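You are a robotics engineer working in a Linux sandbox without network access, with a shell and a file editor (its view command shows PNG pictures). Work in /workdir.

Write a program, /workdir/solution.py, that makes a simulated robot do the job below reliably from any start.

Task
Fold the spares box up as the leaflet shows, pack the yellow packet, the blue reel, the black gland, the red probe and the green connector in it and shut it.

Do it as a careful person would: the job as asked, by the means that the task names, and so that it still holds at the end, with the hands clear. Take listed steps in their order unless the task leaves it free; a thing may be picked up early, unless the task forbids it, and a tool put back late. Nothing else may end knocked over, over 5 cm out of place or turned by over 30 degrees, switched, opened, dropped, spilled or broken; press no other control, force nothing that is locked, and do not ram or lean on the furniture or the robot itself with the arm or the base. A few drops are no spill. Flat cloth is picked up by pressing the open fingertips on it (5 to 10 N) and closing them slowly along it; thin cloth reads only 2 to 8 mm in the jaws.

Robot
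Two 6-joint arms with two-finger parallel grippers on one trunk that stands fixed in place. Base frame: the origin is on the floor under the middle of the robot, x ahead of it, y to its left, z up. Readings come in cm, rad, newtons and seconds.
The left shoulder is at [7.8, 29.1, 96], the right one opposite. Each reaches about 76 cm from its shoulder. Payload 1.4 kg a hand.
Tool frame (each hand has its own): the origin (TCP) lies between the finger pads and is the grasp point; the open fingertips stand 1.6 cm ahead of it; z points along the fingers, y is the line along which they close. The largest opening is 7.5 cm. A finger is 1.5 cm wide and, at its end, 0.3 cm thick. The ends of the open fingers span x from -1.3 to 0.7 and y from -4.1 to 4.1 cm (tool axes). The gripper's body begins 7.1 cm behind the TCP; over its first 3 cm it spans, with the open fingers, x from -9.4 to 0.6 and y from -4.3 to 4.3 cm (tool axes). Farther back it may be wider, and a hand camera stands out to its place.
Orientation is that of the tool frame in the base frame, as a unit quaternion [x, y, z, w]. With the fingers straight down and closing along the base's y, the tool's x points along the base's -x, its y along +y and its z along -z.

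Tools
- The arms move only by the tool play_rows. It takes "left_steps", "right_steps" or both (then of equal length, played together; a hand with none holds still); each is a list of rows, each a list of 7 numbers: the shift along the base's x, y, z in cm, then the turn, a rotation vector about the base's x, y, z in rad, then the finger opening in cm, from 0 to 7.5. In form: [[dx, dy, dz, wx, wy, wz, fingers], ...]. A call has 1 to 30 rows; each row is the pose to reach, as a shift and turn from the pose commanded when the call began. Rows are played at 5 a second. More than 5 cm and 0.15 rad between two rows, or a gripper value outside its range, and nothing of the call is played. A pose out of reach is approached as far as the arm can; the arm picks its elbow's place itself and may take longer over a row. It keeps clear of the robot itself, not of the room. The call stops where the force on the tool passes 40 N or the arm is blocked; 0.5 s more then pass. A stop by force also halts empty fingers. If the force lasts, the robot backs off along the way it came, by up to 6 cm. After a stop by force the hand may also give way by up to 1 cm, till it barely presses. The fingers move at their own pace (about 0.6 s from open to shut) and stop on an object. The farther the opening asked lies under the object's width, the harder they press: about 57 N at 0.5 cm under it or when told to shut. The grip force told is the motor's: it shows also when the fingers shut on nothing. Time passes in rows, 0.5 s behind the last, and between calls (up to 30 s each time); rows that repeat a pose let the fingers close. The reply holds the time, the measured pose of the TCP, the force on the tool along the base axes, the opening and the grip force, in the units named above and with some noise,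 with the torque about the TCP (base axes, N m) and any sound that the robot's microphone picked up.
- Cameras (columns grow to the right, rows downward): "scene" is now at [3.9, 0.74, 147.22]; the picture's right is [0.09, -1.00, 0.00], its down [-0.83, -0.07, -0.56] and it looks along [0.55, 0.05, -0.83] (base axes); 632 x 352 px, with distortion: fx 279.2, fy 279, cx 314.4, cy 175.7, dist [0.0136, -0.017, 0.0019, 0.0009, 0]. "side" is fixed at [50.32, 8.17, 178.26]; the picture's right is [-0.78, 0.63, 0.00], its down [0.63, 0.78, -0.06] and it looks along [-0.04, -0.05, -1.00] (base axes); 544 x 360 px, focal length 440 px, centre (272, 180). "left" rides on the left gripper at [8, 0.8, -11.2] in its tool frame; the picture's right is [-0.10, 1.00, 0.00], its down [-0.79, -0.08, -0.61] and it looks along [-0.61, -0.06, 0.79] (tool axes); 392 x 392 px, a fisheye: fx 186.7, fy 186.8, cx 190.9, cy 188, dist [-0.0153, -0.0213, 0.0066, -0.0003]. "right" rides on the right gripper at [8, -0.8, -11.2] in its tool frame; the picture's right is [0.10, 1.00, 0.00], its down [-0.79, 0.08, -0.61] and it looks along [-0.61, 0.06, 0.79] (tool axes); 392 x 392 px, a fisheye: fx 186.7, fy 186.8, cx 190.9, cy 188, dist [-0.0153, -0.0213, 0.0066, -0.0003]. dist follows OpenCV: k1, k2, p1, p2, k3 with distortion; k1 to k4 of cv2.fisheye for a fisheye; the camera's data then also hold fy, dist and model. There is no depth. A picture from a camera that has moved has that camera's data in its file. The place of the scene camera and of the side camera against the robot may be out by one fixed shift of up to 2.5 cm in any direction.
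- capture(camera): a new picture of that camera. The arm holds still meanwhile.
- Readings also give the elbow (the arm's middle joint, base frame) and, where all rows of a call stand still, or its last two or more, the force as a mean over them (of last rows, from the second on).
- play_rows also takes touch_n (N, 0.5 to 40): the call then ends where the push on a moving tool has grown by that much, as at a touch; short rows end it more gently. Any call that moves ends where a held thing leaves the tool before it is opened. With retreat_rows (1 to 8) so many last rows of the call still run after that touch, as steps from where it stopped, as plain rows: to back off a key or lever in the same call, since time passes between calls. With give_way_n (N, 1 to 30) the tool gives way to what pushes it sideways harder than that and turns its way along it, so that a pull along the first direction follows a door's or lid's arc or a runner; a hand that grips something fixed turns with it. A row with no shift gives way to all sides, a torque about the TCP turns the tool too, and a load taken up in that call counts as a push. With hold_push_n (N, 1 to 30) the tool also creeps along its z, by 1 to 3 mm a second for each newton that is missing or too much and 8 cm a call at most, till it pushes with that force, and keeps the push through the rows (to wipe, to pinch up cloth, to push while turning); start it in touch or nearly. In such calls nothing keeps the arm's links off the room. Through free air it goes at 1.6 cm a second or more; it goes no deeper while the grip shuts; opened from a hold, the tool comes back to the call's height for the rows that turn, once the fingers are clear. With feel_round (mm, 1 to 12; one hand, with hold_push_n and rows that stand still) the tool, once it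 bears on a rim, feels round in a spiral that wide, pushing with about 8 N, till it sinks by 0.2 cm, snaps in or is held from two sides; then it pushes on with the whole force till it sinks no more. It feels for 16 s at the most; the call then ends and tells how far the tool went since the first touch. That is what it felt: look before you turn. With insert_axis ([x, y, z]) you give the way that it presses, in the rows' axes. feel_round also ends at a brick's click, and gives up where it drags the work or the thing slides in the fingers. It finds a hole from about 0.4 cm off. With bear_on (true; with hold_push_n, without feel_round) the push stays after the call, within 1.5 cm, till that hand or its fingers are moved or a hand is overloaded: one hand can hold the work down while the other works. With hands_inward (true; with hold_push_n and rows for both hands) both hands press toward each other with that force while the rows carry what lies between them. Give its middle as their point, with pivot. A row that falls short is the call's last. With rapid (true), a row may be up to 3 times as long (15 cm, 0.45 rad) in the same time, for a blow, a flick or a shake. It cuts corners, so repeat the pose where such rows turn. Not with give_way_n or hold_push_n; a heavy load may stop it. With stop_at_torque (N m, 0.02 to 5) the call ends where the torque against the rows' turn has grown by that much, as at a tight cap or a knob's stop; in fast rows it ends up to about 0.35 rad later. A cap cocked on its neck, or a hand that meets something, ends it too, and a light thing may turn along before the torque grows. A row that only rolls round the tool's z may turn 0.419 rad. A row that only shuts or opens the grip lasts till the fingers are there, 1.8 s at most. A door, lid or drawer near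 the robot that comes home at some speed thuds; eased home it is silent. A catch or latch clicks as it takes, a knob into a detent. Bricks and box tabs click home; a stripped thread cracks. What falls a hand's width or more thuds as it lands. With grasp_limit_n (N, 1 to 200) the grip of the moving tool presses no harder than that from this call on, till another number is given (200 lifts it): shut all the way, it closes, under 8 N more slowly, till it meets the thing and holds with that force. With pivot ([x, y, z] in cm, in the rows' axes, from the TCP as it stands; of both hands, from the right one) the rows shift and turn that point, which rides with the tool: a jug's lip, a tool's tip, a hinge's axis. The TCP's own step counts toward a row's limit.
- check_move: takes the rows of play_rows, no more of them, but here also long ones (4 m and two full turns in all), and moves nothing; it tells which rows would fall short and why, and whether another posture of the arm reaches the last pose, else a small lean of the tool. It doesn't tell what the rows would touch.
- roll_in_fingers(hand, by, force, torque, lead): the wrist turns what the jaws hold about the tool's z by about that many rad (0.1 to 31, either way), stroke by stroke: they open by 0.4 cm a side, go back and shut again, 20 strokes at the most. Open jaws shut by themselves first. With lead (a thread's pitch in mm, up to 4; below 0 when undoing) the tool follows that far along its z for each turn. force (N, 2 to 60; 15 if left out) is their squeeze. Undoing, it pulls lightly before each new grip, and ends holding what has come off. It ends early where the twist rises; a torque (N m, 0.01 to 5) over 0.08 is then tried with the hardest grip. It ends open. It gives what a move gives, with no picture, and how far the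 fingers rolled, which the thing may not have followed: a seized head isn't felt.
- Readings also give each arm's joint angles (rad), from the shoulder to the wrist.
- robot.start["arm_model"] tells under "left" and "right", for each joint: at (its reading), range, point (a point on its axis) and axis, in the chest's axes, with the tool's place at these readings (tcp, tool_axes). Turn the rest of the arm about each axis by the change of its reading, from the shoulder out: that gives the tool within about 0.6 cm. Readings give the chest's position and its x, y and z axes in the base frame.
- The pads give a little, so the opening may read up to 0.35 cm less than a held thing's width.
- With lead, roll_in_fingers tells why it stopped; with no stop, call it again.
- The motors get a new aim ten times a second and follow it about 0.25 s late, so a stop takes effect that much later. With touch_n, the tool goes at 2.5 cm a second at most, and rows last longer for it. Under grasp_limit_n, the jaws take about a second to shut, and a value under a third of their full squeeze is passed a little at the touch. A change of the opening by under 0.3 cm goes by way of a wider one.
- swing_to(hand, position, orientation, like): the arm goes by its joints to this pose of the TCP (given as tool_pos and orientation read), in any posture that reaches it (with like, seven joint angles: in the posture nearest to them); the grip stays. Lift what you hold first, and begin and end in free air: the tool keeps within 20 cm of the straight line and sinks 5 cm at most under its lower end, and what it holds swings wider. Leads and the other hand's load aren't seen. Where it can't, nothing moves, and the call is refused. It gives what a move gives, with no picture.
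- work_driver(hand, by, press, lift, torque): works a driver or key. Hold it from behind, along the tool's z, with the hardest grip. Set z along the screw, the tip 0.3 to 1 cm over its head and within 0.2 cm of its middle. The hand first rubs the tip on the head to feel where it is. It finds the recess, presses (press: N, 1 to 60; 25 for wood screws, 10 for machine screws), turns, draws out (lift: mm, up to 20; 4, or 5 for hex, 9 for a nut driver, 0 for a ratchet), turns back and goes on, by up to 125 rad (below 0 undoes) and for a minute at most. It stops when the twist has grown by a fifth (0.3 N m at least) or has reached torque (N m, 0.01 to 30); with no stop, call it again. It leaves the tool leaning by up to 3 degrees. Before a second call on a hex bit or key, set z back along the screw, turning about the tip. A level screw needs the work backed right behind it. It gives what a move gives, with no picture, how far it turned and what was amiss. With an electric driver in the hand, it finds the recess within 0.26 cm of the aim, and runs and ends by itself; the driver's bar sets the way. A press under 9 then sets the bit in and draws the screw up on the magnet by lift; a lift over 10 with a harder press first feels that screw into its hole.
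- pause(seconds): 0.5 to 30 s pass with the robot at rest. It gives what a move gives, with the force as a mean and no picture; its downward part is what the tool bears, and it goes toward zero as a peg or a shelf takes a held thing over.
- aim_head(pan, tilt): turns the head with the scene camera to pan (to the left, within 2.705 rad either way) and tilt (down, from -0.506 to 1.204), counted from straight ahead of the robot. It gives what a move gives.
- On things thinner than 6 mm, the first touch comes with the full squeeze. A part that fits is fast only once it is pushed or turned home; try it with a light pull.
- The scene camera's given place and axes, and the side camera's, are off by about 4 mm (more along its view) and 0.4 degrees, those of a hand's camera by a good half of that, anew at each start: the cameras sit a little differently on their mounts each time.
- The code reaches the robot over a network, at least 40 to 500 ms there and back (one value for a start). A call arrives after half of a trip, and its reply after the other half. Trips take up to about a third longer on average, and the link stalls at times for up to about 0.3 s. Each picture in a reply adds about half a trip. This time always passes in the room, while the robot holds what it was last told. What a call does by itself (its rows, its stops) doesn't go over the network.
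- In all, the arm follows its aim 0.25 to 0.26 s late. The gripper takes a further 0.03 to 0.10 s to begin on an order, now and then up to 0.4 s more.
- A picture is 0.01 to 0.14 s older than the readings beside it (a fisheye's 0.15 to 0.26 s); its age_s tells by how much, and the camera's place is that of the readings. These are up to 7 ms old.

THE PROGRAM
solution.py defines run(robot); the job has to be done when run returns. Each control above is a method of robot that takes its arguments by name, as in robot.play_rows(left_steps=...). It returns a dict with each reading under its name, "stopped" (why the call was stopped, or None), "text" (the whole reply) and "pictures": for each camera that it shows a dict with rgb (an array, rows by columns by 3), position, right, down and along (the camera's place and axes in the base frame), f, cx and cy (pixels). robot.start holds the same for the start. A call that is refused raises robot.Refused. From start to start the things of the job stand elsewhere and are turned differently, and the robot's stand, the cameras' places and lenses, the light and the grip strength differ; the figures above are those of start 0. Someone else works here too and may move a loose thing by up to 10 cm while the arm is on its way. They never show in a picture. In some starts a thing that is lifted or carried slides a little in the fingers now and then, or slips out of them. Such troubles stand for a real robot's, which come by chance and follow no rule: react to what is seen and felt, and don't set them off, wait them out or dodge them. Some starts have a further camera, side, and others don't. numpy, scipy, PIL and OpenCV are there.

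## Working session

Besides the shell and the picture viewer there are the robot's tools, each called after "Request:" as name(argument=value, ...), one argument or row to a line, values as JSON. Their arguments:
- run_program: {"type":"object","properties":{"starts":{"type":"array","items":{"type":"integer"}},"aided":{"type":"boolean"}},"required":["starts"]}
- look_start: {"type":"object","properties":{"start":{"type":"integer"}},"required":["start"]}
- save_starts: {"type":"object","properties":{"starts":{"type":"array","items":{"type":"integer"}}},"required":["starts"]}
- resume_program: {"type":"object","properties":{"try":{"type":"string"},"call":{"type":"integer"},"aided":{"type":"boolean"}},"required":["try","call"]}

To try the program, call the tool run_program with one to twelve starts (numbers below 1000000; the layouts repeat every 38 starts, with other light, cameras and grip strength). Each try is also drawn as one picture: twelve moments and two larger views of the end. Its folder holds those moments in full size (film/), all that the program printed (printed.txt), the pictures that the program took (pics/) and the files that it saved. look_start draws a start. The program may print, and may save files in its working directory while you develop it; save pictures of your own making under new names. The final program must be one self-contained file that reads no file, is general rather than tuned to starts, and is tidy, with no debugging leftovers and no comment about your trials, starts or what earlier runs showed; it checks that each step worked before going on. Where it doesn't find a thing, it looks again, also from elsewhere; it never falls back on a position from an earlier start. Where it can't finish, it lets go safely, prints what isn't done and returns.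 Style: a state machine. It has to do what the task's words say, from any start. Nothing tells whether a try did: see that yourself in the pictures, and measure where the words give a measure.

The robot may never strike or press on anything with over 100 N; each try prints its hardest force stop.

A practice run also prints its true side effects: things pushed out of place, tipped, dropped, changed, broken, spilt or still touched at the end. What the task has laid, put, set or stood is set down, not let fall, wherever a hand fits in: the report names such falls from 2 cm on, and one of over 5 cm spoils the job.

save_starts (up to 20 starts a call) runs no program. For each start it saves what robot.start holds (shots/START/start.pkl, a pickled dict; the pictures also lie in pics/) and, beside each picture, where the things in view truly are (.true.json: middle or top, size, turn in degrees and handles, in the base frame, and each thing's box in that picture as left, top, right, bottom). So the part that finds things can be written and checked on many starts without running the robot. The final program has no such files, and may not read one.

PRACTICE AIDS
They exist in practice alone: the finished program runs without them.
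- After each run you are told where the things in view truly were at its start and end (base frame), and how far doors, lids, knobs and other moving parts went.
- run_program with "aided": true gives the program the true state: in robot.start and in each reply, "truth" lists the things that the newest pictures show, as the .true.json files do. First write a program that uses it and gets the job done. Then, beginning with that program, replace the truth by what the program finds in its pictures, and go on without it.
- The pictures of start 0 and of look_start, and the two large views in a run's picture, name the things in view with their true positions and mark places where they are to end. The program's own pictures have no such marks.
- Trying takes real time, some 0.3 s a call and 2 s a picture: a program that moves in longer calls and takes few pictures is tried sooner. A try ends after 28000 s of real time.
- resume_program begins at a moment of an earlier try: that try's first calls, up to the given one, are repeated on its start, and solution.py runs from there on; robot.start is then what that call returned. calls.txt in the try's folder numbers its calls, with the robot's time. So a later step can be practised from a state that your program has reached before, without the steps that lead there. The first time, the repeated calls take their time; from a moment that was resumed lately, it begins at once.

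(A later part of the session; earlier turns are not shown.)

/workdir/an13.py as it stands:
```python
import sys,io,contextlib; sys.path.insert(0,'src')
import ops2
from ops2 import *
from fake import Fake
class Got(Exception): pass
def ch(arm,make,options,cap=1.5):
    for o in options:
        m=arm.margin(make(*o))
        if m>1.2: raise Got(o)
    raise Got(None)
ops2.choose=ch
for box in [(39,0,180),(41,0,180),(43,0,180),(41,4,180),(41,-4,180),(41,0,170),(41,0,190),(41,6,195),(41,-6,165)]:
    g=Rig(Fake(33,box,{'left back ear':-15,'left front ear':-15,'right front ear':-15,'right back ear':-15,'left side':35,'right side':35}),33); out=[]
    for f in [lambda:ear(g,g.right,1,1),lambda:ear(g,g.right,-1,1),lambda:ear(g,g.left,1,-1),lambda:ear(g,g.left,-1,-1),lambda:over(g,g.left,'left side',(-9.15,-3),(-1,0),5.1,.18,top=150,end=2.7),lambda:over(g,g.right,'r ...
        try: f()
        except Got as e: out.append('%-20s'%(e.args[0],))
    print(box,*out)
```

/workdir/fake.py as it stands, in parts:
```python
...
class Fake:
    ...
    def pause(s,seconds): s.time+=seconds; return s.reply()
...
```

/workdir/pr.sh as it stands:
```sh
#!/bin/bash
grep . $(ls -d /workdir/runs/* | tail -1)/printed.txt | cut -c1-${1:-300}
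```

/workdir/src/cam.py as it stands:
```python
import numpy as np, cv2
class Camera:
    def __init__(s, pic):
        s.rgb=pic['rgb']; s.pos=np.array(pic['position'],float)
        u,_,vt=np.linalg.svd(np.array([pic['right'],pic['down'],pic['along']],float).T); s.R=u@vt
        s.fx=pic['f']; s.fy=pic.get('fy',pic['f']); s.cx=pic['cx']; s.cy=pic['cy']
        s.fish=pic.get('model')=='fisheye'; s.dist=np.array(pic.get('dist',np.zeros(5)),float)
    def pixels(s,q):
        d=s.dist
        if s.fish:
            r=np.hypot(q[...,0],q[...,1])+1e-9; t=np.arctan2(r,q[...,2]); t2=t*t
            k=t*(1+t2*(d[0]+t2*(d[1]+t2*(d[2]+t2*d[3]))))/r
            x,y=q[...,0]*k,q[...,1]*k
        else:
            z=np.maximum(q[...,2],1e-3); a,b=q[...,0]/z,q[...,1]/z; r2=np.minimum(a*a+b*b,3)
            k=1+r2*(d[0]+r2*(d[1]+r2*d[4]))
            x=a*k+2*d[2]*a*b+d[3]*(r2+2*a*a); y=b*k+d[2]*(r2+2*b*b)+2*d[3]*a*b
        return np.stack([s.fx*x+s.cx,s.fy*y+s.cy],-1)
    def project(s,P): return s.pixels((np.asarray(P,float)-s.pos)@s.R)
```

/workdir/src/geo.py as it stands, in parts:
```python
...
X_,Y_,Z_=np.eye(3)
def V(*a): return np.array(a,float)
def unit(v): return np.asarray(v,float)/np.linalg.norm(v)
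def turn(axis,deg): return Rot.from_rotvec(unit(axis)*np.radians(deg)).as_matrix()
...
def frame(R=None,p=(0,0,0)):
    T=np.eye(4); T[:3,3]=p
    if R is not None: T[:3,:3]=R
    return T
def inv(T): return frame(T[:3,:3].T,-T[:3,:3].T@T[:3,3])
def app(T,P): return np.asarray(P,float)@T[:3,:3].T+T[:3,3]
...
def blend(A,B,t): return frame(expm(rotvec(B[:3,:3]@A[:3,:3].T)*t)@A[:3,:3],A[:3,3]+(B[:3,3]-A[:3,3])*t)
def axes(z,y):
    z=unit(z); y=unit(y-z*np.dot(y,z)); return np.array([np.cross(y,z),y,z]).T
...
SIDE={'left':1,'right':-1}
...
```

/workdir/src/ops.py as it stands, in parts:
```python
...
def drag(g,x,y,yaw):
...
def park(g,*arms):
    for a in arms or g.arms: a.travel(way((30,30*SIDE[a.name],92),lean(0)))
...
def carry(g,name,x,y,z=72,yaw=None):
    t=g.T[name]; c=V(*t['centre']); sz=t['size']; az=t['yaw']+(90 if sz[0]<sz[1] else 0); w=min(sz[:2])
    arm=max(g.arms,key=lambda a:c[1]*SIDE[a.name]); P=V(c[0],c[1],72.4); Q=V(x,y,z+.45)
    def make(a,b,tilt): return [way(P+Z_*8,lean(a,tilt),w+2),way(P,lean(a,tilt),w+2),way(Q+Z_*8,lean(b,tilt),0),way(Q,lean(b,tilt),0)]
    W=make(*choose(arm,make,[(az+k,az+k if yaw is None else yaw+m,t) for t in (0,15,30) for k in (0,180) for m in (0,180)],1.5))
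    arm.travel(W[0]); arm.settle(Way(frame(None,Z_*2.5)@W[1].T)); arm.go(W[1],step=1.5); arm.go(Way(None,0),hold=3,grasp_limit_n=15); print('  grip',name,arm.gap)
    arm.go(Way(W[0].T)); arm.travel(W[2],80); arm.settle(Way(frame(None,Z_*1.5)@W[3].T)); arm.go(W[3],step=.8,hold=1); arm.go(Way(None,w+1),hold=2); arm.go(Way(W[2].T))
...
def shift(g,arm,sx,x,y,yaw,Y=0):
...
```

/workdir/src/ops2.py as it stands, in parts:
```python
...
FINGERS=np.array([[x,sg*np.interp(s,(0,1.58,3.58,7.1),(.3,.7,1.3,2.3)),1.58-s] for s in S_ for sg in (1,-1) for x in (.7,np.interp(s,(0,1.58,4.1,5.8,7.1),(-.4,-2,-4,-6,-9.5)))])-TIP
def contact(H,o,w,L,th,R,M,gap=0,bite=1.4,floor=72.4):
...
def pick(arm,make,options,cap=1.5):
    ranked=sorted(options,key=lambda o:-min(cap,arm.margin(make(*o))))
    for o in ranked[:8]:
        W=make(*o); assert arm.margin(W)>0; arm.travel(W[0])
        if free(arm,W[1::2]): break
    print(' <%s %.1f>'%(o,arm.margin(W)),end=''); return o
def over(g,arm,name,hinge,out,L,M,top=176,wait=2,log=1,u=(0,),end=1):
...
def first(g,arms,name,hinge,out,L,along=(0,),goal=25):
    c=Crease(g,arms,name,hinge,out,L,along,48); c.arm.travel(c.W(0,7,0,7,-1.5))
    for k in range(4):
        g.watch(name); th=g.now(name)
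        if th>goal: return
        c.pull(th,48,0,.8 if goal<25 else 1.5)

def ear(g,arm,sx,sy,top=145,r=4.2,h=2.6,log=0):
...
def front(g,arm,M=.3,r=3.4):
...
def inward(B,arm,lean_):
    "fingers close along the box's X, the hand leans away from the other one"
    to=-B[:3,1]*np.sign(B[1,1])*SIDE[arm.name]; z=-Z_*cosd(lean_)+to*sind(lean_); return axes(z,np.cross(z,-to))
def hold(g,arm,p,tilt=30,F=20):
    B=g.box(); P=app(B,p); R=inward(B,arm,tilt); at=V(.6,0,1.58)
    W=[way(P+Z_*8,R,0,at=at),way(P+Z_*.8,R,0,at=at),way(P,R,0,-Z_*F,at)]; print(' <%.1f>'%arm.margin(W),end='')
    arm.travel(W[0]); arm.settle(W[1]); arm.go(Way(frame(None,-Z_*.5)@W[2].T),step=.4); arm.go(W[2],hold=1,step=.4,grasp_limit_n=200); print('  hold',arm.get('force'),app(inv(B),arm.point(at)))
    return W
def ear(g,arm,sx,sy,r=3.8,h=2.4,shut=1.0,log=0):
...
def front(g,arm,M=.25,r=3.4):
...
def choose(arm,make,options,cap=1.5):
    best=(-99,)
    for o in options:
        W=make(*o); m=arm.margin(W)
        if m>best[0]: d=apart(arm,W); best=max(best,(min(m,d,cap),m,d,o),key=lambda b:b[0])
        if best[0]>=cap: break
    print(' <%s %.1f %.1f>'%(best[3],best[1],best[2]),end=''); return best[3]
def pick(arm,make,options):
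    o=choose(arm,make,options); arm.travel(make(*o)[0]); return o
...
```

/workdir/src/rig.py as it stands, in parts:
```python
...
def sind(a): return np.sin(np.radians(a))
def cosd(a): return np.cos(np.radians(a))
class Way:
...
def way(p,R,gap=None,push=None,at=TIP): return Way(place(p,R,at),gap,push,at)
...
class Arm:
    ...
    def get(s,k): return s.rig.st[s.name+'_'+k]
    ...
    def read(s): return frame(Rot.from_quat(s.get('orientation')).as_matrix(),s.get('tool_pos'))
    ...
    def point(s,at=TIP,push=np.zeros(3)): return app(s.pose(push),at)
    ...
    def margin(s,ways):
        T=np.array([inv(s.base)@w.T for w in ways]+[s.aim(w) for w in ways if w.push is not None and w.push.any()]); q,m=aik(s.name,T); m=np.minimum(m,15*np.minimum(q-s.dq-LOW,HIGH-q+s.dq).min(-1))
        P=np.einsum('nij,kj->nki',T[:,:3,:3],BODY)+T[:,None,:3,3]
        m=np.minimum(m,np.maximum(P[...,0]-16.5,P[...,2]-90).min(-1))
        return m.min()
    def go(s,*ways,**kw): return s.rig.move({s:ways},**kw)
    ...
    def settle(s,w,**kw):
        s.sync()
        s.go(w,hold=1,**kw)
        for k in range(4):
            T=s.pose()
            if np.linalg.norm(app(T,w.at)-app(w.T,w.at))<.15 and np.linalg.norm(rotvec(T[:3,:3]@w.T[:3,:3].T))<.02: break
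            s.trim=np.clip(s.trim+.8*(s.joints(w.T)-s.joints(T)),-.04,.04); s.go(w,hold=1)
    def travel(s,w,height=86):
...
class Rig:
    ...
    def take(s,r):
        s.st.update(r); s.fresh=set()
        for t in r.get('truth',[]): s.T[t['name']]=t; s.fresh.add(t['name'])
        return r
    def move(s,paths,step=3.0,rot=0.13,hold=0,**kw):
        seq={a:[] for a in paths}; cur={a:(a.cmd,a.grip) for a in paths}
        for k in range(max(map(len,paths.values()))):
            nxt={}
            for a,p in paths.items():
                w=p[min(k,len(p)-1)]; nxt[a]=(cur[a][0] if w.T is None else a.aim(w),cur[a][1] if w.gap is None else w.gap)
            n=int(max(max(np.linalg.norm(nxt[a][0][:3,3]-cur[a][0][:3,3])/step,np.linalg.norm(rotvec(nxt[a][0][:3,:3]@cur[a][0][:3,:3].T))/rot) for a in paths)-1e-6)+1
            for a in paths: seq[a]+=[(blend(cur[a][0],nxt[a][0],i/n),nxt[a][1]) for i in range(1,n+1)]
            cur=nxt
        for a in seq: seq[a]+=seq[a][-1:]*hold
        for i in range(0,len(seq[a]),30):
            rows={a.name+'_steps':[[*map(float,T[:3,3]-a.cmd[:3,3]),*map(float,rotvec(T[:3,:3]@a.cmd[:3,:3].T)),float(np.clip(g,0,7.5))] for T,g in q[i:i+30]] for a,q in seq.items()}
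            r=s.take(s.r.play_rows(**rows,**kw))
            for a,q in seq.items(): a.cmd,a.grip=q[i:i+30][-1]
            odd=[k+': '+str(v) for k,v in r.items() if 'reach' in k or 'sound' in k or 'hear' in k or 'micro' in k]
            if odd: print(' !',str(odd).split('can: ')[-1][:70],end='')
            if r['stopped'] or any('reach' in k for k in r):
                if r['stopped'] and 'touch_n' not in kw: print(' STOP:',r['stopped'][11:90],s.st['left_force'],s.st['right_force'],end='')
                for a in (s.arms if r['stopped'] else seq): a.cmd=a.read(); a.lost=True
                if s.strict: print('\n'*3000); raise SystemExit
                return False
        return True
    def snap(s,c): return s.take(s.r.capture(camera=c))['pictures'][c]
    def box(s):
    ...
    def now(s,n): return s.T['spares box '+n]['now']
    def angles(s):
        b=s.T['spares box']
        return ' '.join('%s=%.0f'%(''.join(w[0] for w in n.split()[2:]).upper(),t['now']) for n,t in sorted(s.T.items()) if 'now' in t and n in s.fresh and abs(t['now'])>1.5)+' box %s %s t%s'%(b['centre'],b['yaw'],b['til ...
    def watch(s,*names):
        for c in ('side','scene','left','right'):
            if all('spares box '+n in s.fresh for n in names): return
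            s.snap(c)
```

```bash
cd /workdir
cat > solution.py <<'E'
import sys; sys.path.insert(0,'/workdir/src')
from ops2 import *
def run(robot):
    g=Rig(robot,33); g.strict=True; g.snap('side'); print(g.angles())
    W=hold(g,g.left,V(0,-9,.28))
    over(g,g.right,'right side',(9.15,3),(1,0),5.1,.18,top=150,end=2.7,log=0,wait=10)
    g.left.go(W[1],W[0]); park(g); g.snap('side'); shift(g,g.left,1,40,0,180); park(g); g.snap('side')
    W=hold(g,g.left,V(0,-9,.28))
    ear(g,g.right,1,1,log=1); ear(g,g.right,-1,1,log=1)
    g.left.go(W[1],W[0]); park(g); g.snap('side')
    W=hold(g,g.right,V(0,4.5,.28))
    ear(g,g.left,-1,-1,log=1); ear(g,g.left,1,-1,log=1)
    if min(g.now('left front ear'),g.now('right front ear'))>70: front(g,g.left)
    g.right.go(W[1],W[0]); park(g)
    g.snap('side'); print(g.angles()); print('\n'*3000)
E
```

```text
(no output)
```

Request:
resume_program(
  try="046_start33",
  call=127,
  aided=true,
)

```text
start 33: the program ran to its end; ended at 436 s after 144 calls; force stops 1, the hardest at 40 N; side effects: spares box is still touched; spares box inner is still touched; picture: runs/051_start33/film.png
truly, at the start (base frame, cm): spares box middle [39.9, 2.1, 72.1], turned -176.0 degrees; yellow packet middle [37.2, 27.1, 73.0], turned 24.0 degrees; spares box inside top [39.9, 1.9, 72.3], turned -176.0 degrees; blue reel middle [60.2, 26.9, 72.9], turned -42.0 degrees; black gland middle [33.8, 36.4, 73.1], turned 178.0 degrees; red probe middle [52.7, -43.5, 73.0], turned 3.0 degrees; green connector middle [60.2, -18.3, 73.0], turned -63.0 degrees; surge arrester socket middle [37.0, -58.5, 74.3], turned -83.0 degrees; black plug-in fuse middle [35.0, -66.0, 73.1], turned -86.0 degrees; black fuse holder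 middle [50.0, -60.5, 75.1], turned -94.0 degrees; red fuse holder middle [50.0, -66.5, 75.1], turned -85.0 degrees; red plug-in fuse middle [35.0, -72.0, 73.1], turned -98.0 degrees; spares box right front ear middle [27.5, 11.0, 72.1], turned to -0.0 degrees (shut 90.0, open 0.0); spares box inner wall middle [38.8, 17.5, 72.1], turned to -0.0 degrees (shut 90.0, open 0.0); spares box wall top middle [39.0, 14.7, 72.1], turned to -0.0 degrees (shut 90.0, open 0.0); spares box front wall middle [39.2, 11.8, 72.1], turned to -0.0 degrees (shut 90.0, open 0.0)
truly, at the end (base frame, cm): spares box middle [40.3, -0.7, 72.2], turned 179.0 degrees; yellow packet middle [50.1, 36.1, 73.0], turned 24.0 degrees; spares box inside top [40.3, -0.9, 72.3], turned 179.0 degrees; blue reel middle [60.2, 26.9, 72.9], turned -42.0 degrees; black gland middle [33.8, 36.4, 73.1], turned 178.0 degrees; red probe middle [52.7, -43.5, 73.0], turned 3.0 degrees; green connector middle [60.2, -18.3, 73.0], turned -63.0 degrees; spares box inner wall middle [40.4, 8.1, 79.7], turned to 39.3 degrees (shut 90.0, open 0.0); spares box wall top middle [40.4, 8.9, 77.0], turned to 6.9 degrees (shut 90.0, open 0.0); spares box front wall middle [40.4, 7.6, 74.4], turned to 63.1 degrees (shut 90.0, open 0.0); spares box back wall middle [40.2, -10.4, 72.2], turned to 0.0 degrees (shut 90.0, open 0.0); spares box right back ear middle [33.5, -7.4, 75.1], turned to 91.2 degrees (shut 90.0, open 0.0); spares box left front ear middle [46.9, 5.9, 75.1], turned to 92.6 degrees (shut 90.0, open 0.0); spares box right front ear middle [33.7, 6.1, 75.1], turned to 90.5 degrees (shut 90.0, open 0.0); spares box left side middle [49.8, -0.8, 74.7], turned to 82.7 degrees (shut 90.0, open 0.0); spares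 box right side middle [30.7, -0.6, 74.7], turned to 80.8 degrees (shut 90.0, open 0.0)
truly, parts that move: spares box right front ear turns from 90 (shut) to 0 (open) degrees: -0 at the start, -24.8 to 167.9 on the way, 90.5 at the end; spares box inner wall turns from 90 (shut) to 0 (open) degrees: -0 at the start, -0 to 69.8 on the way, 39.3 at the end; spares box wall top turns from 90 (shut) to 0 (open) degrees: -0 at the start, -0.6 to 16.2 on the way, 6.9 at the end; spares box front wall turns from 90 (shut) to 0 (open) degrees: -0 at the start, -0.1 to 91.7 on the way, 63.1 at the end; spares box right lid wing turns from 90 (shut) to 0 (open) degrees: 0.6 at the start, 0.5 to 0.6 on the way, 0.5 at the end; spares box lid flap turns from 90 (shut) to 0 (open) degrees: 0.2 at the start, 0.2 to 0.7 on the way, 0.7 at the end; spares box lid turns from 90 (shut) to 0 (open) degrees: -0 at the start, -0.2 to 2.6 on the way, -0.2 at the end; spares box left front ear turns from 90 (shut) to 0 (open) degrees: -30.6 at the start, -30.6 to 172 on the way, 92.6 at the end
```

```bash
cd /workdir; ./pr.sh 200
```

```text
IW=25 LFE=-31 WT=4 box [39.5, 4.9, 72.2] -171.0 t0
 <12.0> sync [0.   0.04 0.01]  hold [0.1, 0.4, 16.9] [ 0.3  -9.23 -0.1 ]
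 <(10, 18, -60, 0) 2.2 2.3> sync [-0.01 -0.02  0.01]
 right side IW=25 LFE=-31 LS=88 RBE=-11 RFE=-10 RS=87 WT=4 box [39.6, 4.9, 72.1] -171.0 t0
 <(-1, 0) 7.8>shift IW=25 LS=88 RBE=-11 RFE=-10 RS=87 WT=4 box [39.9, 0.2, 72.2] -180.0 t0
 <14.1>  hold [0.7, 0.2, 18.6] [ 0.27 -9.33 -0.16]
 <(30, 20, 0, 0) 1.6 5.0>lead 0.38
    6 56 87 0.01 38.1 [-0.36 -0.32  0.28]
    10 141 84 3.94 0.0 [ 0.69 -0.14  0.05]
    12 172 88 0.87 5.9 [-0.44  0.04 -0.05]
right back ear IW=25 LFE=-30 RBE=92 RFE=-10 RS=80 WT=4 box [40.4, 0.4, 72.1] -178.0 t0
 <(22, -3, 0, 0) 3.4 3.2>lead 1.48
    6 22 88 0.0 0.2 [-1.47  0.68 -0.02]
    10 16 106 3.94 0.1 [-2.51  2.51  0.51]
    12 4 99 0.83 0.0 [-0.51  0.18  0.04]
left back ear IW=25 LBE=3 LFE=-30 LS=90 RFE=-10 WT=4 box [40.0, 0.4, 72.2] -179.0 t0
 <14.4>  hold [-0.1, -0.4, 19.5] [ 0.26  4.79 -0.2 ]
 <(30, -3, 90, 0) 3.4 1.2>lead 0.74
    6 54 88 0.0 24.5 [ 0.59  0.5  -0.39]
    10 138 84 3.92 0.2 [-0.8   0.6   0.39]
    12 172 89 0.84 0.7 [ 0.01 -0.11 -0.25]
left front ear IW=25 LBE=3 LFE=93 LS=84 RBE=91 RS=87 WT=4 box [40.1, 0.4, 72.1] -180.0 t0
 <(30, 12, 0, 8) 2.6 1.9>lead 0.66
    6 50 92 0.01 40.7 [ 0.27  0.09 -0.01]
    10 136 82 4.12 0.2 [ 0.52  0.31 -0.02]
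    12 168 81 1.26 0.4 [ 0.05 -0.39 -0.36]
right front ear IW=25 LBE=3 LS=84 RBE=91 RFE=91 RS=81 WT=4 box [40.1, 0.4, 72.1] -180.0 t0
 <(-1, 35) 8.7 2.3>0 [70, 12, 40, 84, 81, 93, 91] [40.1, 0.4, 72.1] [-1.2, 2.1, -0.5] 0.0 0.1 [0.23 0.09 0.06]
1 [57, 8, 28, 84, 81, 93, 91] [40.1, 0.4, 72.1] [0.3, 1.5, 0.7] 6.96 0.4 [-0.1   0.86  1.24]
2 [54, 7, 27, 84, 81, 93, 91] [40.1, 0.4, 72.1] [-0.8, 6.7, 7.6] 6.96 0.3 [-0.2  -0.14  1.14]
3 [91, 6, 18, 84, 81, 96, 94] [40.1, 0.4, 72.1] [1.9, 4.3, 8.7] 4.23 13.2 [-0.12  0.53  0.83]
4 [92, 2, 23, 84, 81, 104, 98] [40.1, 0.4, 72.1] [-0.9, 4.5, 13.2] 4.75 23.5 [-0.26  0.48  1.41]
5 [92, -1, 31, 84, 81, 104, 98] [40.1, 0.4, 72.1] [-3.3, 5.4, 15.8] 4.65 39.1 [-0.27  0.51  1.84]
6 [92, -1, 37, 84, 81, 104, 98] [40.1, 0.4, 72.1] [-3.2, 5.5, 16.2] 4.68 37.3 [-0.28  0.75  2.3 ]
7 [92, 0, 42, 84, 81, 105, 99] [40.1, 0.4, 72.1] [-3.6, 5.7, 15.9] 4.66 37.0 [-0.28  1.12  2.68]
8 [92, 2, 48, 84, 81, 105, 99] [40.1, 0.4, 72.1] [-5.2, 4.1, 15.8] 4.58 34.5 [-0.29  1.53  2.85]
9 [92, 5, 54, 84, 81, 105, 99] [40.1, 0.4, 72.1] [-2.3, 2.4, 12.9] 4.57 32.0 [-0.37  1.93  2.85]
10 [73, 16, 66, 84, 81, 93, 91] [40.1, 0.4, 72.1] [-1.3, 1.6, 9.8] 4.5 42.0 [-0.48  0.29  2.54]
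t joints allow a turn about the tool's z of: [2.618, -1.571]
chest position: [-0.04, -0.02, 96.0]
chest axes: [[1.0, 0.0, 0.0004], [0.0, 1.0, 0.0], [-0.0004, 0.0, 1.0]]
head pan, tilt: [-0.077, 1.045]
sq [72, 16, 66, 84, 81, 93, 91] [40.1, 0.4, 72.1] [-1.9, 2.0, 9.0] 4.5 41.7 [-0.48  0.27  2.53]
 STOP: row 2 (right hand): the force on the tool passed its limit at 40 N (the reading [2.6, -0.9, 1.6] [0.9, 1.1, 0.3]
```

```bash
cd /workdir
python - <<'E'
s=open('src/rig.py').read()
s=s.replace("def move(s,paths,step=3.0,rot=0.13,hold=0,**kw):","def move(s,paths,step=3.0,rot=0.13,hold=0,ramp=False,**kw):")
s=s.replace("""            for a in paths: seq[a]+=[(blend(cur[a][0],nxt[a][0],i/n),nxt[a][1]) for i in range(1,n+1)]
""","""            for a in paths:
                if ramp: n=max(n,int(abs(nxt[a][1]-cur[a][1])/.9)+1)
            for a in paths:
                for i in range(1,n+1):
                    gap=cur[a][1]+(nxt[a][1]-cur[a][1])*(i/n if ramp else 1); last=seq[a][-1][1] if seq[a] else a.grip
                    seq[a].append((blend(cur[a][0],nxt[a][0],i/n),last if ramp and abs(gap-last)<.33 else gap))
""")
open('src/rig.py','w').write(s)
E
cat >> src/ops2.py <<'E'
def front(g,arm,M=.22,r=3.2):
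    g.watch('front wall','inner wall','wall top'); B=g.box(); Y=B[:3,1]
    def make(sg,t0):
        def R(t): return axes(Y*sind(t)-Z_*cosd(t),sg*Y)
        def W(y,z,t,gap=0,F=0,a=0): return way(app(B,(0,y,z)),R(t),gap,F*(Y*cosd(a)-Z_*sind(a)),V(.15,sg*(gap/2+.15),1.58))
        A=[W(-20,6,t0),W(-19.5,.6,t0),W(-16.5,.6,t0)]
        L=[W(-7.15-r*cosd(a),.14+r*sind(a),t0,gap,1.5,a-90) for a,r,gap in ((15,8.8,0),(30,8.5,0),(45,8.2,0),(60,8,1.5),(75,8,2.5),(90,8,3.5))]
        O=[W(-5.5,7.8,t0,4.6,2.5,10),W(-4.5,7.3,t0,5.4,3.5,25)]
        for a in (72,88,102,116,130,145,160):
            wt=np.interp(a,(0,90,180),(0,20,70)); y=-7.15+.65*sind(wt)+r*sind(a)+.25*cosd(a); z=5.27+.65*cosd(wt)+r*cosd(a)+.15*sind(a); t=np.interp(a,(85,135,160),(t0,15,0))
            gap=(y+7.3)/cosd(t)-.15
            O.append(W(y,z,t,gap,M/r*100*np.interp(a,(0,60,100,160),(.5,.8,1.3,1)),np.interp(a,(65,100,160),(45,70,60))))
        return A+L+O+[W(-6.2,2.2,0,1),W(-5.6,2.2,0,2.5),W(-5.6,8,0,2.5)]
    W=make(*choose(arm,make,[(sg,t) for t in (35,30) for sg in (1,-1)]))
    def say(k): g.snap('side'); print(k,[round(g.now(n)) for n in ('front wall','wall top','inner wall','left side','right side','left front ear','right front ear')],g.T['spares box']['centre'],arm.get('force'),arm.gap,arm.get('finger_force'),app(inv(B),arm.point(w.at))-app(inv(B)@w.T,w.at))
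    arm.travel(W[0]); arm.go(W[1],hold=1,step=1.5); arm.go(*W[2:8],step=1.5,ramp=True)
    for k,w in enumerate(W[8:-2]):
        arm.go(w,step=1.2,hold=1,grasp_limit_n=60,ramp=True); say(k)
    arm.go(Way(None,0),hold=3); print({k:v for k,v in g.st.items() if 'left' not in k and 'right' not in k and k not in ('text','truth','pictures','arm_model') and 'chest' not in k}); say('sq'); g.snap(arm.name)
    arm.go(W[-2],hold=1); arm.go(W[-1]); g.snap('side'); print('rel',g.angles())
E
cat > solution.py <<'E'
import sys; sys.path.insert(0,'/workdir/src')
from ops2 import *
def run(robot):
    g=Rig(robot,33); g.strict=True; g.snap('side'); print(g.angles())
    front(g,g.left)
    print('\n'*3000)
E
grep -n capture runs/051_start33/calls.txt | tail -16 | tr '\n' ' '; head -2 runs/051_start33/calls.txt
```

```text
236:236 400.5 s capture 238:238 403.0 s capture 240:240 405.7 s capture 242:242 408.4 s capture 247:247 418.9 s capture 249:249 420.2 s capture 251:251 421.5 s capture 253:253 422.8 s capture 255:255 424.1 s capture 257:257 425.2 s capture 259:259 426.3 s capture 261:261 427.4 s capture 263:263 428.5 s capture 265:265 429.8 s capture 267:267 431.7 s capture 269:269 433.2 s capture 1 2.3 s play_rows
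2 4.5 s play_rows
```

Request:
resume_program(
  try="051_start33",
  call=242,
  aided=true,
)

```text
start 33: the program ran to its end; ended at 439 s after 34 calls; force stops 0; side effects: spares box is still touched; spares box inner is still touched; picture: runs/052_start33/film.png
truly, at the start (base frame, cm): spares box middle [39.9, 2.1, 72.1], turned -176.0 degrees; yellow packet middle [37.2, 27.1, 73.0], turned 24.0 degrees; spares box inside top [39.9, 1.9, 72.3], turned -176.0 degrees; blue reel middle [60.2, 26.9, 72.9], turned -42.0 degrees; black gland middle [33.8, 36.4, 73.1], turned 178.0 degrees; red probe middle [52.7, -43.5, 73.0], turned 3.0 degrees; green connector middle [60.2, -18.3, 73.0], turned -63.0 degrees; surge arrester socket middle [37.0, -58.5, 74.3], turned -83.0 degrees; black plug-in fuse middle [35.0, -66.0, 73.1], turned -86.0 degrees; black fuse holder middle [50.0, -60.5, 75.1], turned -94.0 degrees; red fuse holder middle [50.0, -66.5, 75.1], turned -85.0 degrees; red plug-in fuse middle [35.0, -72.0, 73.1], turned -98.0 degrees; spares box right front ear middle [27.5, 11.0, 72.1], turned to -0.0 degrees (shut 90.0, open 0.0); spares box inner wall middle [38.8, 17.5, 72.1], turned to -0.0 degrees (shut 90.0, open 0.0); spares box wall top middle [39.0, 14.7, 72.1], turned to -0.0 degrees (shut 90.0, open 0.0); spares box front wall middle [39.2, 11.8, 72.1], turned to -0.0 degrees (shut 90.0, open 0.0)
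truly, at the end (base frame, cm): spares box middle [39.9, 0.5, 72.1], turned -179.0 degrees; yellow packet middle [50.1, 36.1, 73.0], turned 24.0 degrees; spares box inside top [39.9, 0.3, 72.3], turned -179.0 degrees; blue reel middle [60.2, 26.9, 72.9], turned -42.0 degrees; black gland middle [33.8, 36.4, 73.1], turned 178.0 degrees; red probe middle [52.7, -43.5, 73.0], turned 3.0 degrees; green connector middle [60.2, -18.3, 73.0], turned -63.0 degrees; spares box inner wall middle [39.9, 6.6, 79.2], turned to 55.8 degrees (shut 90.0, open 0.0); spares box wall top middle [39.9, 8.7, 77.5], turned to 13.3 degrees (shut 90.0, open 0.0); spares box back wall middle [40.0, -9.3, 72.1], turned to 0.2 degrees (shut 90.0, open 0.0); spares box front wall middle [39.9, 8.2, 74.7], turned to 77.3 degrees (shut 90.0, open 0.0); spares box right back ear middle [33.2, -6.3, 75.2], turned to 93.2 degrees (shut 90.0, open 0.0); spares box left front ear middle [46.7, 7.5, 75.3], turned to 86.3 degrees (shut 90.0, open 0.0); spares box right front ear middle [33.1, 7.2, 75.2], turned to 91.1 degrees (shut 90.0, open 0.0); spares box left back ear middle [49.5, -9.1, 74.7], turned to 3.6 degrees (shut 90.0, open 0.0); spares box left side middle [49.6, 0.6, 74.7], turned to 78.1 degrees (shut 90.0, open 0.0)
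truly, parts that move: spares box right front ear turns from 90 (shut) to 0 (open) degrees: -0 at the start, -23.4 to 172 on the way, 91.1 at the end; spares box inner wall turns from 90 (shut) to 0 (open) degrees: -0 at the start, -0 to 71.6 on the way, 55.8 at the end; spares box wall top turns from 90 (shut) to 0 (open) degrees: -0 at the start, -0 to 20 on the way, 13.3 at the end; spares box front wall turns from 90 (shut) to 0 (open) degrees: -0 at the start, -0.1 to 95.4 on the way, 77.3 at the end; spares box right lid wing turns from 90 (shut) to 0 (open) degrees: 0.6 at the start, 0.5 to 0.6 on the way, 0.5 at the end; spares box lid flap turns from 90 (shut) to 0 (open) degrees: 0.2 at the start, 0.2 to 0.9 on the way, 0.9 at the end; spares box lid turns from 90 (shut) to 0 (open) degrees: -0 at the start, -0.1 to 2.2 on the way, -0.1 at the end; spares box left front ear turns from 90 (shut) to 0 (open) degrees: -30.6 at the start, -30.6 to 114 on the way, 86.3 at the end
```

```bash
cd /workdir; ./pr.sh 200
```

```text
IW=25 LBE=4 LS=90 RBE=93 RFE=91 RS=81 WT=4 box [39.9, 0.5, 72.1] -179.0 t0
 <(-1, 35) 8.8 2.3> sync [0.05 0.01 0.05]0 [64, 15, 47, 90, 81, 75, 91] [39.9, 0.5, 72.1] [0.2, 1.8, 0.7] 3.5 0.1 [ 0.25 -0.21 -0.  ]
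1 [80, 14, 44, 90, 81, 85, 91] [39.9, 0.5, 72.1] [-1.1, 2.2, 1.4] 4.56 0.0 [0.24 0.28 0.42]
2 [88, 13, 44, 90, 81, 97, 91] [39.9, 0.5, 72.1] [-0.3, 1.1, 3.0] 5.46 0.4 [0.21 0.44 0.68]
3 [93, 14, 48, 71, 81, 103, 108] [39.9, 0.5, 72.1] [-0.3, 2.9, 4.4] 4.08 2.9 [0.22 0.42 0.33]
4 [94, 15, 53, 74, 81, 105, 119] [39.9, 0.5, 72.1] [-0.1, 3.3, 7.6] 4.09 3.2 [0.18 0.35 0.62]
5 [95, 16, 55, 74, 81, 107, 127] [39.9, 0.5, 72.1] [-1.2, 2.2, 8.6] 4.05 2.1 [0.21 0.44 1.02]
6 [95, 16, 59, 75, 81, 108, 128] [39.9, 0.5, 72.1] [-0.2, 3.8, 10.6] 3.46 5.1 [0.15 0.51 1.59]
7 [95, 16, 61, 76, 81, 109, 128] [39.9, 0.5, 72.1] [-2.1, 6.2, 14.0] 2.91 3.3 [0.11 0.68 2.13]
8 [95, 17, 63, 76, 81, 110, 128] [39.9, 0.5, 72.1] [-1.1, 5.2, 15.1] 2.23 5.3 [0.03 0.87 2.62]
9 [95, 20, 61, 76, 81, 114, 130] [39.9, 0.5, 72.1] [-2.7, 5.5, 15.5] 1.39 0.1 [-0.06  1.17  3.01]
10 [95, 20, 62, 77, 81, 112, 122] [39.9, 0.5, 72.1] [0.3, 0.7, 14.6] 0.99 2.1 [-0.13  1.29  3.51]
{'stopped': None, 'clock': 436.3, 'head pan, tilt': [-0.077, 1.045], 'taken': ''}
sq [94, 19, 63, 77, 81, 106, 109] [39.9, 0.5, 72.1] [0.9, -0.7, 12.6] 0.0 39.1 [-0.21  1.54  3.58]
rel FW=77 IW=56 LBE=4 LFE=86 LS=78 RBE=93 RFE=91 WT=13 box [39.9, 0.5, 72.1] -179.0 t0
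```

```bash
cd /workdir
cat > src/ops3.py <<'E'
from ops2 import *
def hold(g,arm,p,tilt=30,F=20,narrow=False):
    B=g.box(); P=app(B,p); R=inward(B,arm,tilt); at=V(.6,0,1.58)
    if narrow: R=R@turn(Z_,-90*SIDE[arm.name]); at=TIP
    W=[way(P+Z_*8,R,0,at=at),way(P+Z_*.8,R,0,at=at),way(P,R,0,-Z_*F,at)]; print(' <%.1f>'%arm.margin(W),end='')
    arm.travel(W[0]); arm.settle(W[1]); arm.go(Way(frame(None,-Z_*.5)@W[2].T),step=.4); arm.go(W[2],hold=1,step=.4,grasp_limit_n=200); print('  hold',arm.get('force'),app(inv(B),arm.point(at)))
    return W
def over(g,arm,name,hinge,out,L,M,top,F,wait=5):
    g.watch(name); B=g.box(); th0=g.now(name); o=B[:3,:3]@V(*out,0); ax=np.cross(Z_,o); ax*=np.sign(ax[1])*SIDE[arm.name]*(out[1]==0); H=app(B,V(*hinge,.14))
    def make(tilt,away,roll):
        z=-Z_-o*np.tan(np.radians(tilt))-ax*np.tan(np.radians(away)); R=axes(z,np.cross(o,Z_))@turn(Z_,roll)
        W=[contact(H,o,Z_,L,t,R,M*min(1,(t-th0+5)/40)*(.5+.5*t/130)) for t in np.linspace(th0,135,10)]; s=frame(None,o*1.5)@W[0].T
        for t in (.5,1):
            w=contact(H,o,Z_,L,135+(top-135)*t,R,0); w.push=W[9].push*(1-t)+t*F*unit(-Z_-o*np.tan(np.radians((180-top)/2))); W.append(w)
        return [Way(frame(None,Z_*8)@s,0),Way(s)]+W+[contact(H,o,Z_,L,135,R,M*.6)]+[Way(frame(None,Z_*.3)@contact(H,o,Z_,L,t,R,0).T) for t in (120,100,85)]+[Way(frame(None,Z_*5+o)@contact(H,o,Z_,L,85,R,0).T)]
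    W=make(*pick(arm,make,[(t,a,r) for t in ((10,0,-10,-20) if out[1]==0 else (25,)) for a in (18,8) for r in ((0,180,30,-30,150,-150,60,-60,120,-120,90,-90) if out[1]==0 else (90,-90))]))
    arm.settle(Way(frame(None,Z_*.7)@W[1].T)); arm.go(*W[1:14],step=1,hold=1); g.snap('side'); g.watch(name); print(' peak %.0f'%g.now(name),arm.get('force'),end='')
    g.take(g.r.pause(seconds=wait)); arm.trim=np.zeros(6); arm.go(*W[14:],step=1.5,hold=1); g.snap('side'); print('\n',name,g.angles())
def ear(g,arm,sx,sy,shut=.9,log=0):
    name='%s %s ear'%('right' if sx>0 else 'left','back' if sy>0 else 'front'); side=name.split()[0]+' side'; g.watch(side,name); B=g.box()
    f0=g.now(name); out=B[:3,0]*sx
    def turned(lean_,tilt,roll):
        R=turn(np.cross(out,Z_),-tilt)@inward(B,arm,lean_); return R@turn(Z_,roll*np.sign(-R[:,1]@out))
    def lead(o): return (FINGERS[:4*18]@turned(*o[:3]).T@-out).max()
    def make(lean_,tilt,roll,late):
        def W(f,r,n,gap,up=0,F=0):
            t=np.clip((f-35)/55,0,1); R=turned(lean_,tilt+(late-tilt)*t,roll*(1-t)); sg=-np.sign(inward(B,arm,0)[:,1]@out)
            d=V(-sx*sind(f),sy*cosd(f),0); N=V(sx*cosd(f),sy*sind(f),0)
            return way(app(B,V(sx*9.15,sy*6.83,1.2+t+up)+d*r+N*n),R,gap,-B[:3,:3]@N*F,V(.15,sg*gap/2,1.58))
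        A=[W(f0,4.9,2.4,0,5.5),W(f0,4.9,2.4,0)]+[W(f,4.9,.7,0,0,1.5) for f in np.linspace(f0,50,5)]
        A+=[W(f,r,n,gap,0,1.5) for f,r,n,gap in ((70,4.7,.8,3),(90,4.4,1,6),(110,4.2,.8,5.4),(130,4,.6,3.9))]
        mid=lambda gap,y=3.5,x=0,up=0:way(app(B,V(sx*(9.15-gap/2+.3-x),sy*y,2.2+up)),turned(lean_,late,0),gap)
        return A+[mid(2.6,3.8),mid(shut),mid(shut,3.5,.6),mid(2.2,3.8,.7),mid(3.3,4.8,.7),mid(3.8,6.2,.7),mid(3.8,7.5,.6),mid(3.8,8.8,.3),mid(3.8,9,0,4.5)]
    opts=[(l,t,r,e) for l in (30,22) for t in (20,12,5,-3) for r in (0,30,60,90) for e in (0,-8,8)]
    opts=[o for o in opts if lead(o)<.8]; opts.sort(key=lambda o:max(lead(o),.62)+o[2]/3000+abs(o[3])/100); o=choose(arm,make,opts,1.2); W=make(*o)
    arm.travel(W[0]); arm.settle(W[1]); arm.go(*W[2:13],step=1.3,hold=6,grasp_limit_n=25,ramp=True)
    arm.go(*W[13:],step=1.5,ramp=True); g.snap('side'); g.watch(name,side); print(name,'%.0f %.0f'%(g.now(name),g.now(side)),g.angles())
def front(g,arm,M=.2,r=3.2):
    g.watch('front wall','inner wall','wall top'); B=g.box(); Y=B[:3,1]
    def make(sg,t0):
        def R(t): return axes(Y*sind(t)-Z_*cosd(t),sg*Y)
        def W(y,z,t,gap=0,Fy=0,Fz=0): return way(app(B,(0,y,z)),R(t),gap,Y*Fy-Z_*Fz,V(.15,sg*(gap/2+.15),1.58))
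        A=[W(-20,6,t0),W(-19.5,.6,t0),W(-16.5,.6,t0)]
        L=[W(-7.15-r*cosd(a),.14+r*sind(a),t0,gap,1.5*sind(a),-1.5*cosd(a)) for a,r,gap in ((15,8.8,0),(30,8.5,0),(45,8.2,0),(60,8,1.5),(75,8,2.5),(90,8,3.5))]
        O=[W(-5.5,7.8,t0,4.6,2,.5),W(-4.6,7.2,t0,5.4,1.3,2.5)]
        for a,slack,Fy,Fz in ((75,.5,.5,4.5),(90,.4,0,6.5),(105,.2,0,7.5),(120,0,1,7),(135,0,2.5,6),(150,0,3,5),(165,0,3,4)):
            wt=np.interp(a,(0,90,180),(0,20,70)); y=-7.3+.65*sind(wt)+r*sind(a)+.25*cosd(a); z=5.27+.65*cosd(wt)+r*cosd(a)+.15*sind(a); t=np.interp(a,(85,135,160),(t0,15,0))
            O.append(W(y,z,t,(y+7.45)/cosd(t)-.15+slack,Fy,Fz))
        return A+L+O+[W(-6.2,2.2,0,1),W(-5.6,2.2,0,2.5),W(-5.6,8,0,2.5)]
    W=make(*choose(arm,make,[(sg,t) for t in (35,30) for sg in (1,-1)]))
    def say(k): g.snap('scene'); print(k,[round(g.now(n)) if 'spares box '+n in g.fresh else '?' for n in ('front wall','wall top','inner wall','left side','right side','left front ear','right front ear')],g.T['spares box']['centre'],arm.get('force'),arm.gap,arm.get('finger_force'),app(inv(B),arm.point(w.at))-app(inv(B)@w.T,w.at))
    arm.travel(W[0]); arm.go(W[1],hold=1,step=1.5); arm.go(*W[2:10],step=1.5,ramp=True)
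    for k,w in enumerate(W[10:-2]):
        arm.go(w,step=1.2,hold=1,grasp_limit_n=60,ramp=True); say(k)
    arm.go(Way(None,0),hold=3); say('sq'); g.snap(arm.name)
    arm.go(W[-2],hold=1); arm.go(W[-1]); g.snap('side'); print('rel',g.angles())
def chain(bw,lid,s,n=0):
    a=bw+lid; return V(0,7.15+5.12*cosd(bw)+s*cosd(a)+n*sind(a),.14+5.12*sind(bw)+s*sind(a)-n*cosd(a))
def lift_lid(g,arm):
    g.watch('lid flap'); B=g.box(); Y=B[:3,1]
    def make(sg):
        def W(bw,lid,gap,up=0,n=2.6):
            t=(bw+lid)*.8; return way(app(B,chain(bw,lid,13.3,-n-up)),axes(Y*sind(t)-Z_*cosd(t),sg*Y),gap)
        return [W(0,0,4,6),W(0,0,4),W(0,0,0),W(10,3,0),W(22,8,0),W(38,17,0),W(16,6,0),W(16,6,4),W(16,6,4,5)]
    W=make(*choose(arm,make,[(1,),(-1,)])); arm.travel(W[0]); arm.settle(W[1]); arm.go(W[2],hold=4,grasp_limit_n=15); arm.go(*W[3:6],step=2,hold=1); g.snap('side'); print('lifted',g.angles())
    arm.go(W[6],step=2); arm.go(W[7],hold=1); arm.go(W[8]); g.snap('side'); print('lid',g.angles())
def push_lid(g,arm,states,back=True,each=False,begin=True):
    B=g.box(); Y=B[:3,1]
    def make(sg):
        W=[]
        for bw,lid,F in states:
            a=bw+lid; t=np.interp(a,(30,90,180),(45,35,10)); W.append(way(app(B,chain(bw,lid,np.interp(a,(10,60),(12,11.3)),np.interp(a,(10,60),(1.2,.3)))),axes(-Y*sind(t)-Z_*cosd(t),sg*Y),0,F*(-Y*sind(a)+Z_*cosd(a))))
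        return [Way(frame(None,Y*4+Z_*6)@W[0].T,0),Way(frame(None,Y*3)@W[0].T)]+W
    W=make(*choose(arm,make,[(1,),(-1,)]))
    if begin: arm.travel(W[0]); arm.go(W[1])
    for w in W[2:]:
        arm.go(w,step=2,hold=1)
        if each: g.snap('scene'); print('  ',g.angles(),arm.get('force'),app(inv(B),arm.point())-app(inv(B)@w.T,w.at))
    return W
E
cat > solution.py <<'E'
import sys,os,time; sys.path.insert(0,'/workdir/src')
from ops3 import *
def run(robot):
    for k in range(9):
        try: os.mkdir('/workdir/var%d'%k); break
        except OSError: pass
    top,F=[(150,15),(155,19),(160,23)][k%3]; print('variant',k,top,F,time.ctime())
    g=Rig(robot,33); park(g)
    carry(g,'yellow packet',50,36); park(g); g.snap('side'); drag(g,38.5,6,190); park(g); g.snap('side')
    first(g,[g.left],'inner wall',(0,-12.93),(0,-1),4.92,goal=14)
    for n,sx in (('left',-1),('right',1)):
        first(g,[g.left],n+' side',(9.15*sx,0),(sx,0),5.1,(0,-2,2,-4,4))
    park(g); g.snap('side'); g.strict=True
    W=hold(g,g.right,V(0,9.5,.28)); over(g,g.left,'left side',(-9.15,-3),(-1,0),5.1,.18,top,F,8)
    g.right.go(W[1],W[0]); park(g); g.snap('side')
    W=hold(g,g.left,V(0,-9.5,.28)); over(g,g.right,'right side',(9.15,3),(1,0),5.1,.18,top,F,8)
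    g.left.go(W[1],W[0]); park(g); g.snap('side'); shift(g,g.left,1,40,0,180); park(g); g.snap('side')
    W=hold(g,g.left,V(0,-10.5,.28))
    ear(g,g.right,1,1); ear(g,g.right,-1,1)
    g.left.go(W[1],W[0]); park(g); g.snap('side')
    W=hold(g,g.right,V(0,4.5,.28))
    ear(g,g.left,-1,-1); ear(g,g.left,1,-1)
    if min(g.now('left front ear'),g.now('right front ear'))>70: front(g,g.left)
    g.right.go(W[1],W[0]); park(g)
    g.snap('side'); print(g.angles(),time.ctime()); print('\n'*3000)
E
python fake.py "(39.5,2,184)" "{'left side':35,'right side':41,'left back ear':-30,'left front ear':-30,'right front ear':-10,'right back ear':-10}" | grep -v '^$' | grep -v "^ *[0-9]" | cut -c1-60; rm -rf var?; (for i in 1 2 3 4 5 6; do sleep 20; top -bn1 | head -10 | tail -4; done > top.txt 2>&1 &)
```

```text
variant 0 150 15 Mon Dec 21 22:47:34 2026
 <(24.0, 24.0, 0) 4.7>  grip yellow packet 0.0
 <(0,) 11.1> <(0,) 8.6>drag BW=20 FW=20 IW=20 LBE=-30 LFE=-3
inner wall left (0, 1, -10, np.float64(2.015697115648755))
left side left (4, 1, 10, np.float64(0.4226009507718018))
right side left (0, -1, -20, np.float64(2.31341581021679))
 <13.9>  hold [0.7, -1.0, 0.2] [ 5.71 13.78 -4.59]
 <(0, 18, 120) 2.0 9.6> peak 35 [-0.4, 0.6, 1.2]
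 left side BW=20 FW=20 IW=20 LBE=-30 LFE=-30 LLW=20 LS=35 L=
 <13.4>  hold [-0.4, 0.6, 1.2] [  5.03 -14.04  -3.72]
 <(10, 18, -30) 2.9 7.0> peak 41 [0.7, -1.0, 0.2]
 right side BW=20 FW=20 IW=20 LBE=-30 LFE=-30 LLW=20 LS=35 L
 <(-1, 0) 7.6>shift BW=20 FW=20 IW=20 LBE=-30 LFE=-30 LLW=20
 <(-1, 0) 7.6>shift BW=20 FW=20 IW=20 LBE=-30 LFE=-30 LLW=20
 <13.2>  hold [-0.4, 0.6, 1.2] [  4.96 -14.84  -3.6 ]
 <(30, 20, 0, 0) 1.9 8.5>right back ear -10 41 BW=20 FW=20 I
 <(30, -3, 90, 0) 0.5 10.6>left back ear -30 35 BW=20 FW=20 
 <13.4>  hold [0.7, -1.0, 0.2] [ 5.98  9.72 -5.27]
 <(22, 12, 0, 0) 1.3 6.4>left front ear -30 35 BW=20 FW=20 I
 <(22, 12, 0, 0) 1.8 2.7>right front ear -10 41 BW=20 FW=20 
BW=20 FW=20 IW=20 LBE=-30 LFE=-30 LLW=20 LS=35 L=20 LF=20 RB
```

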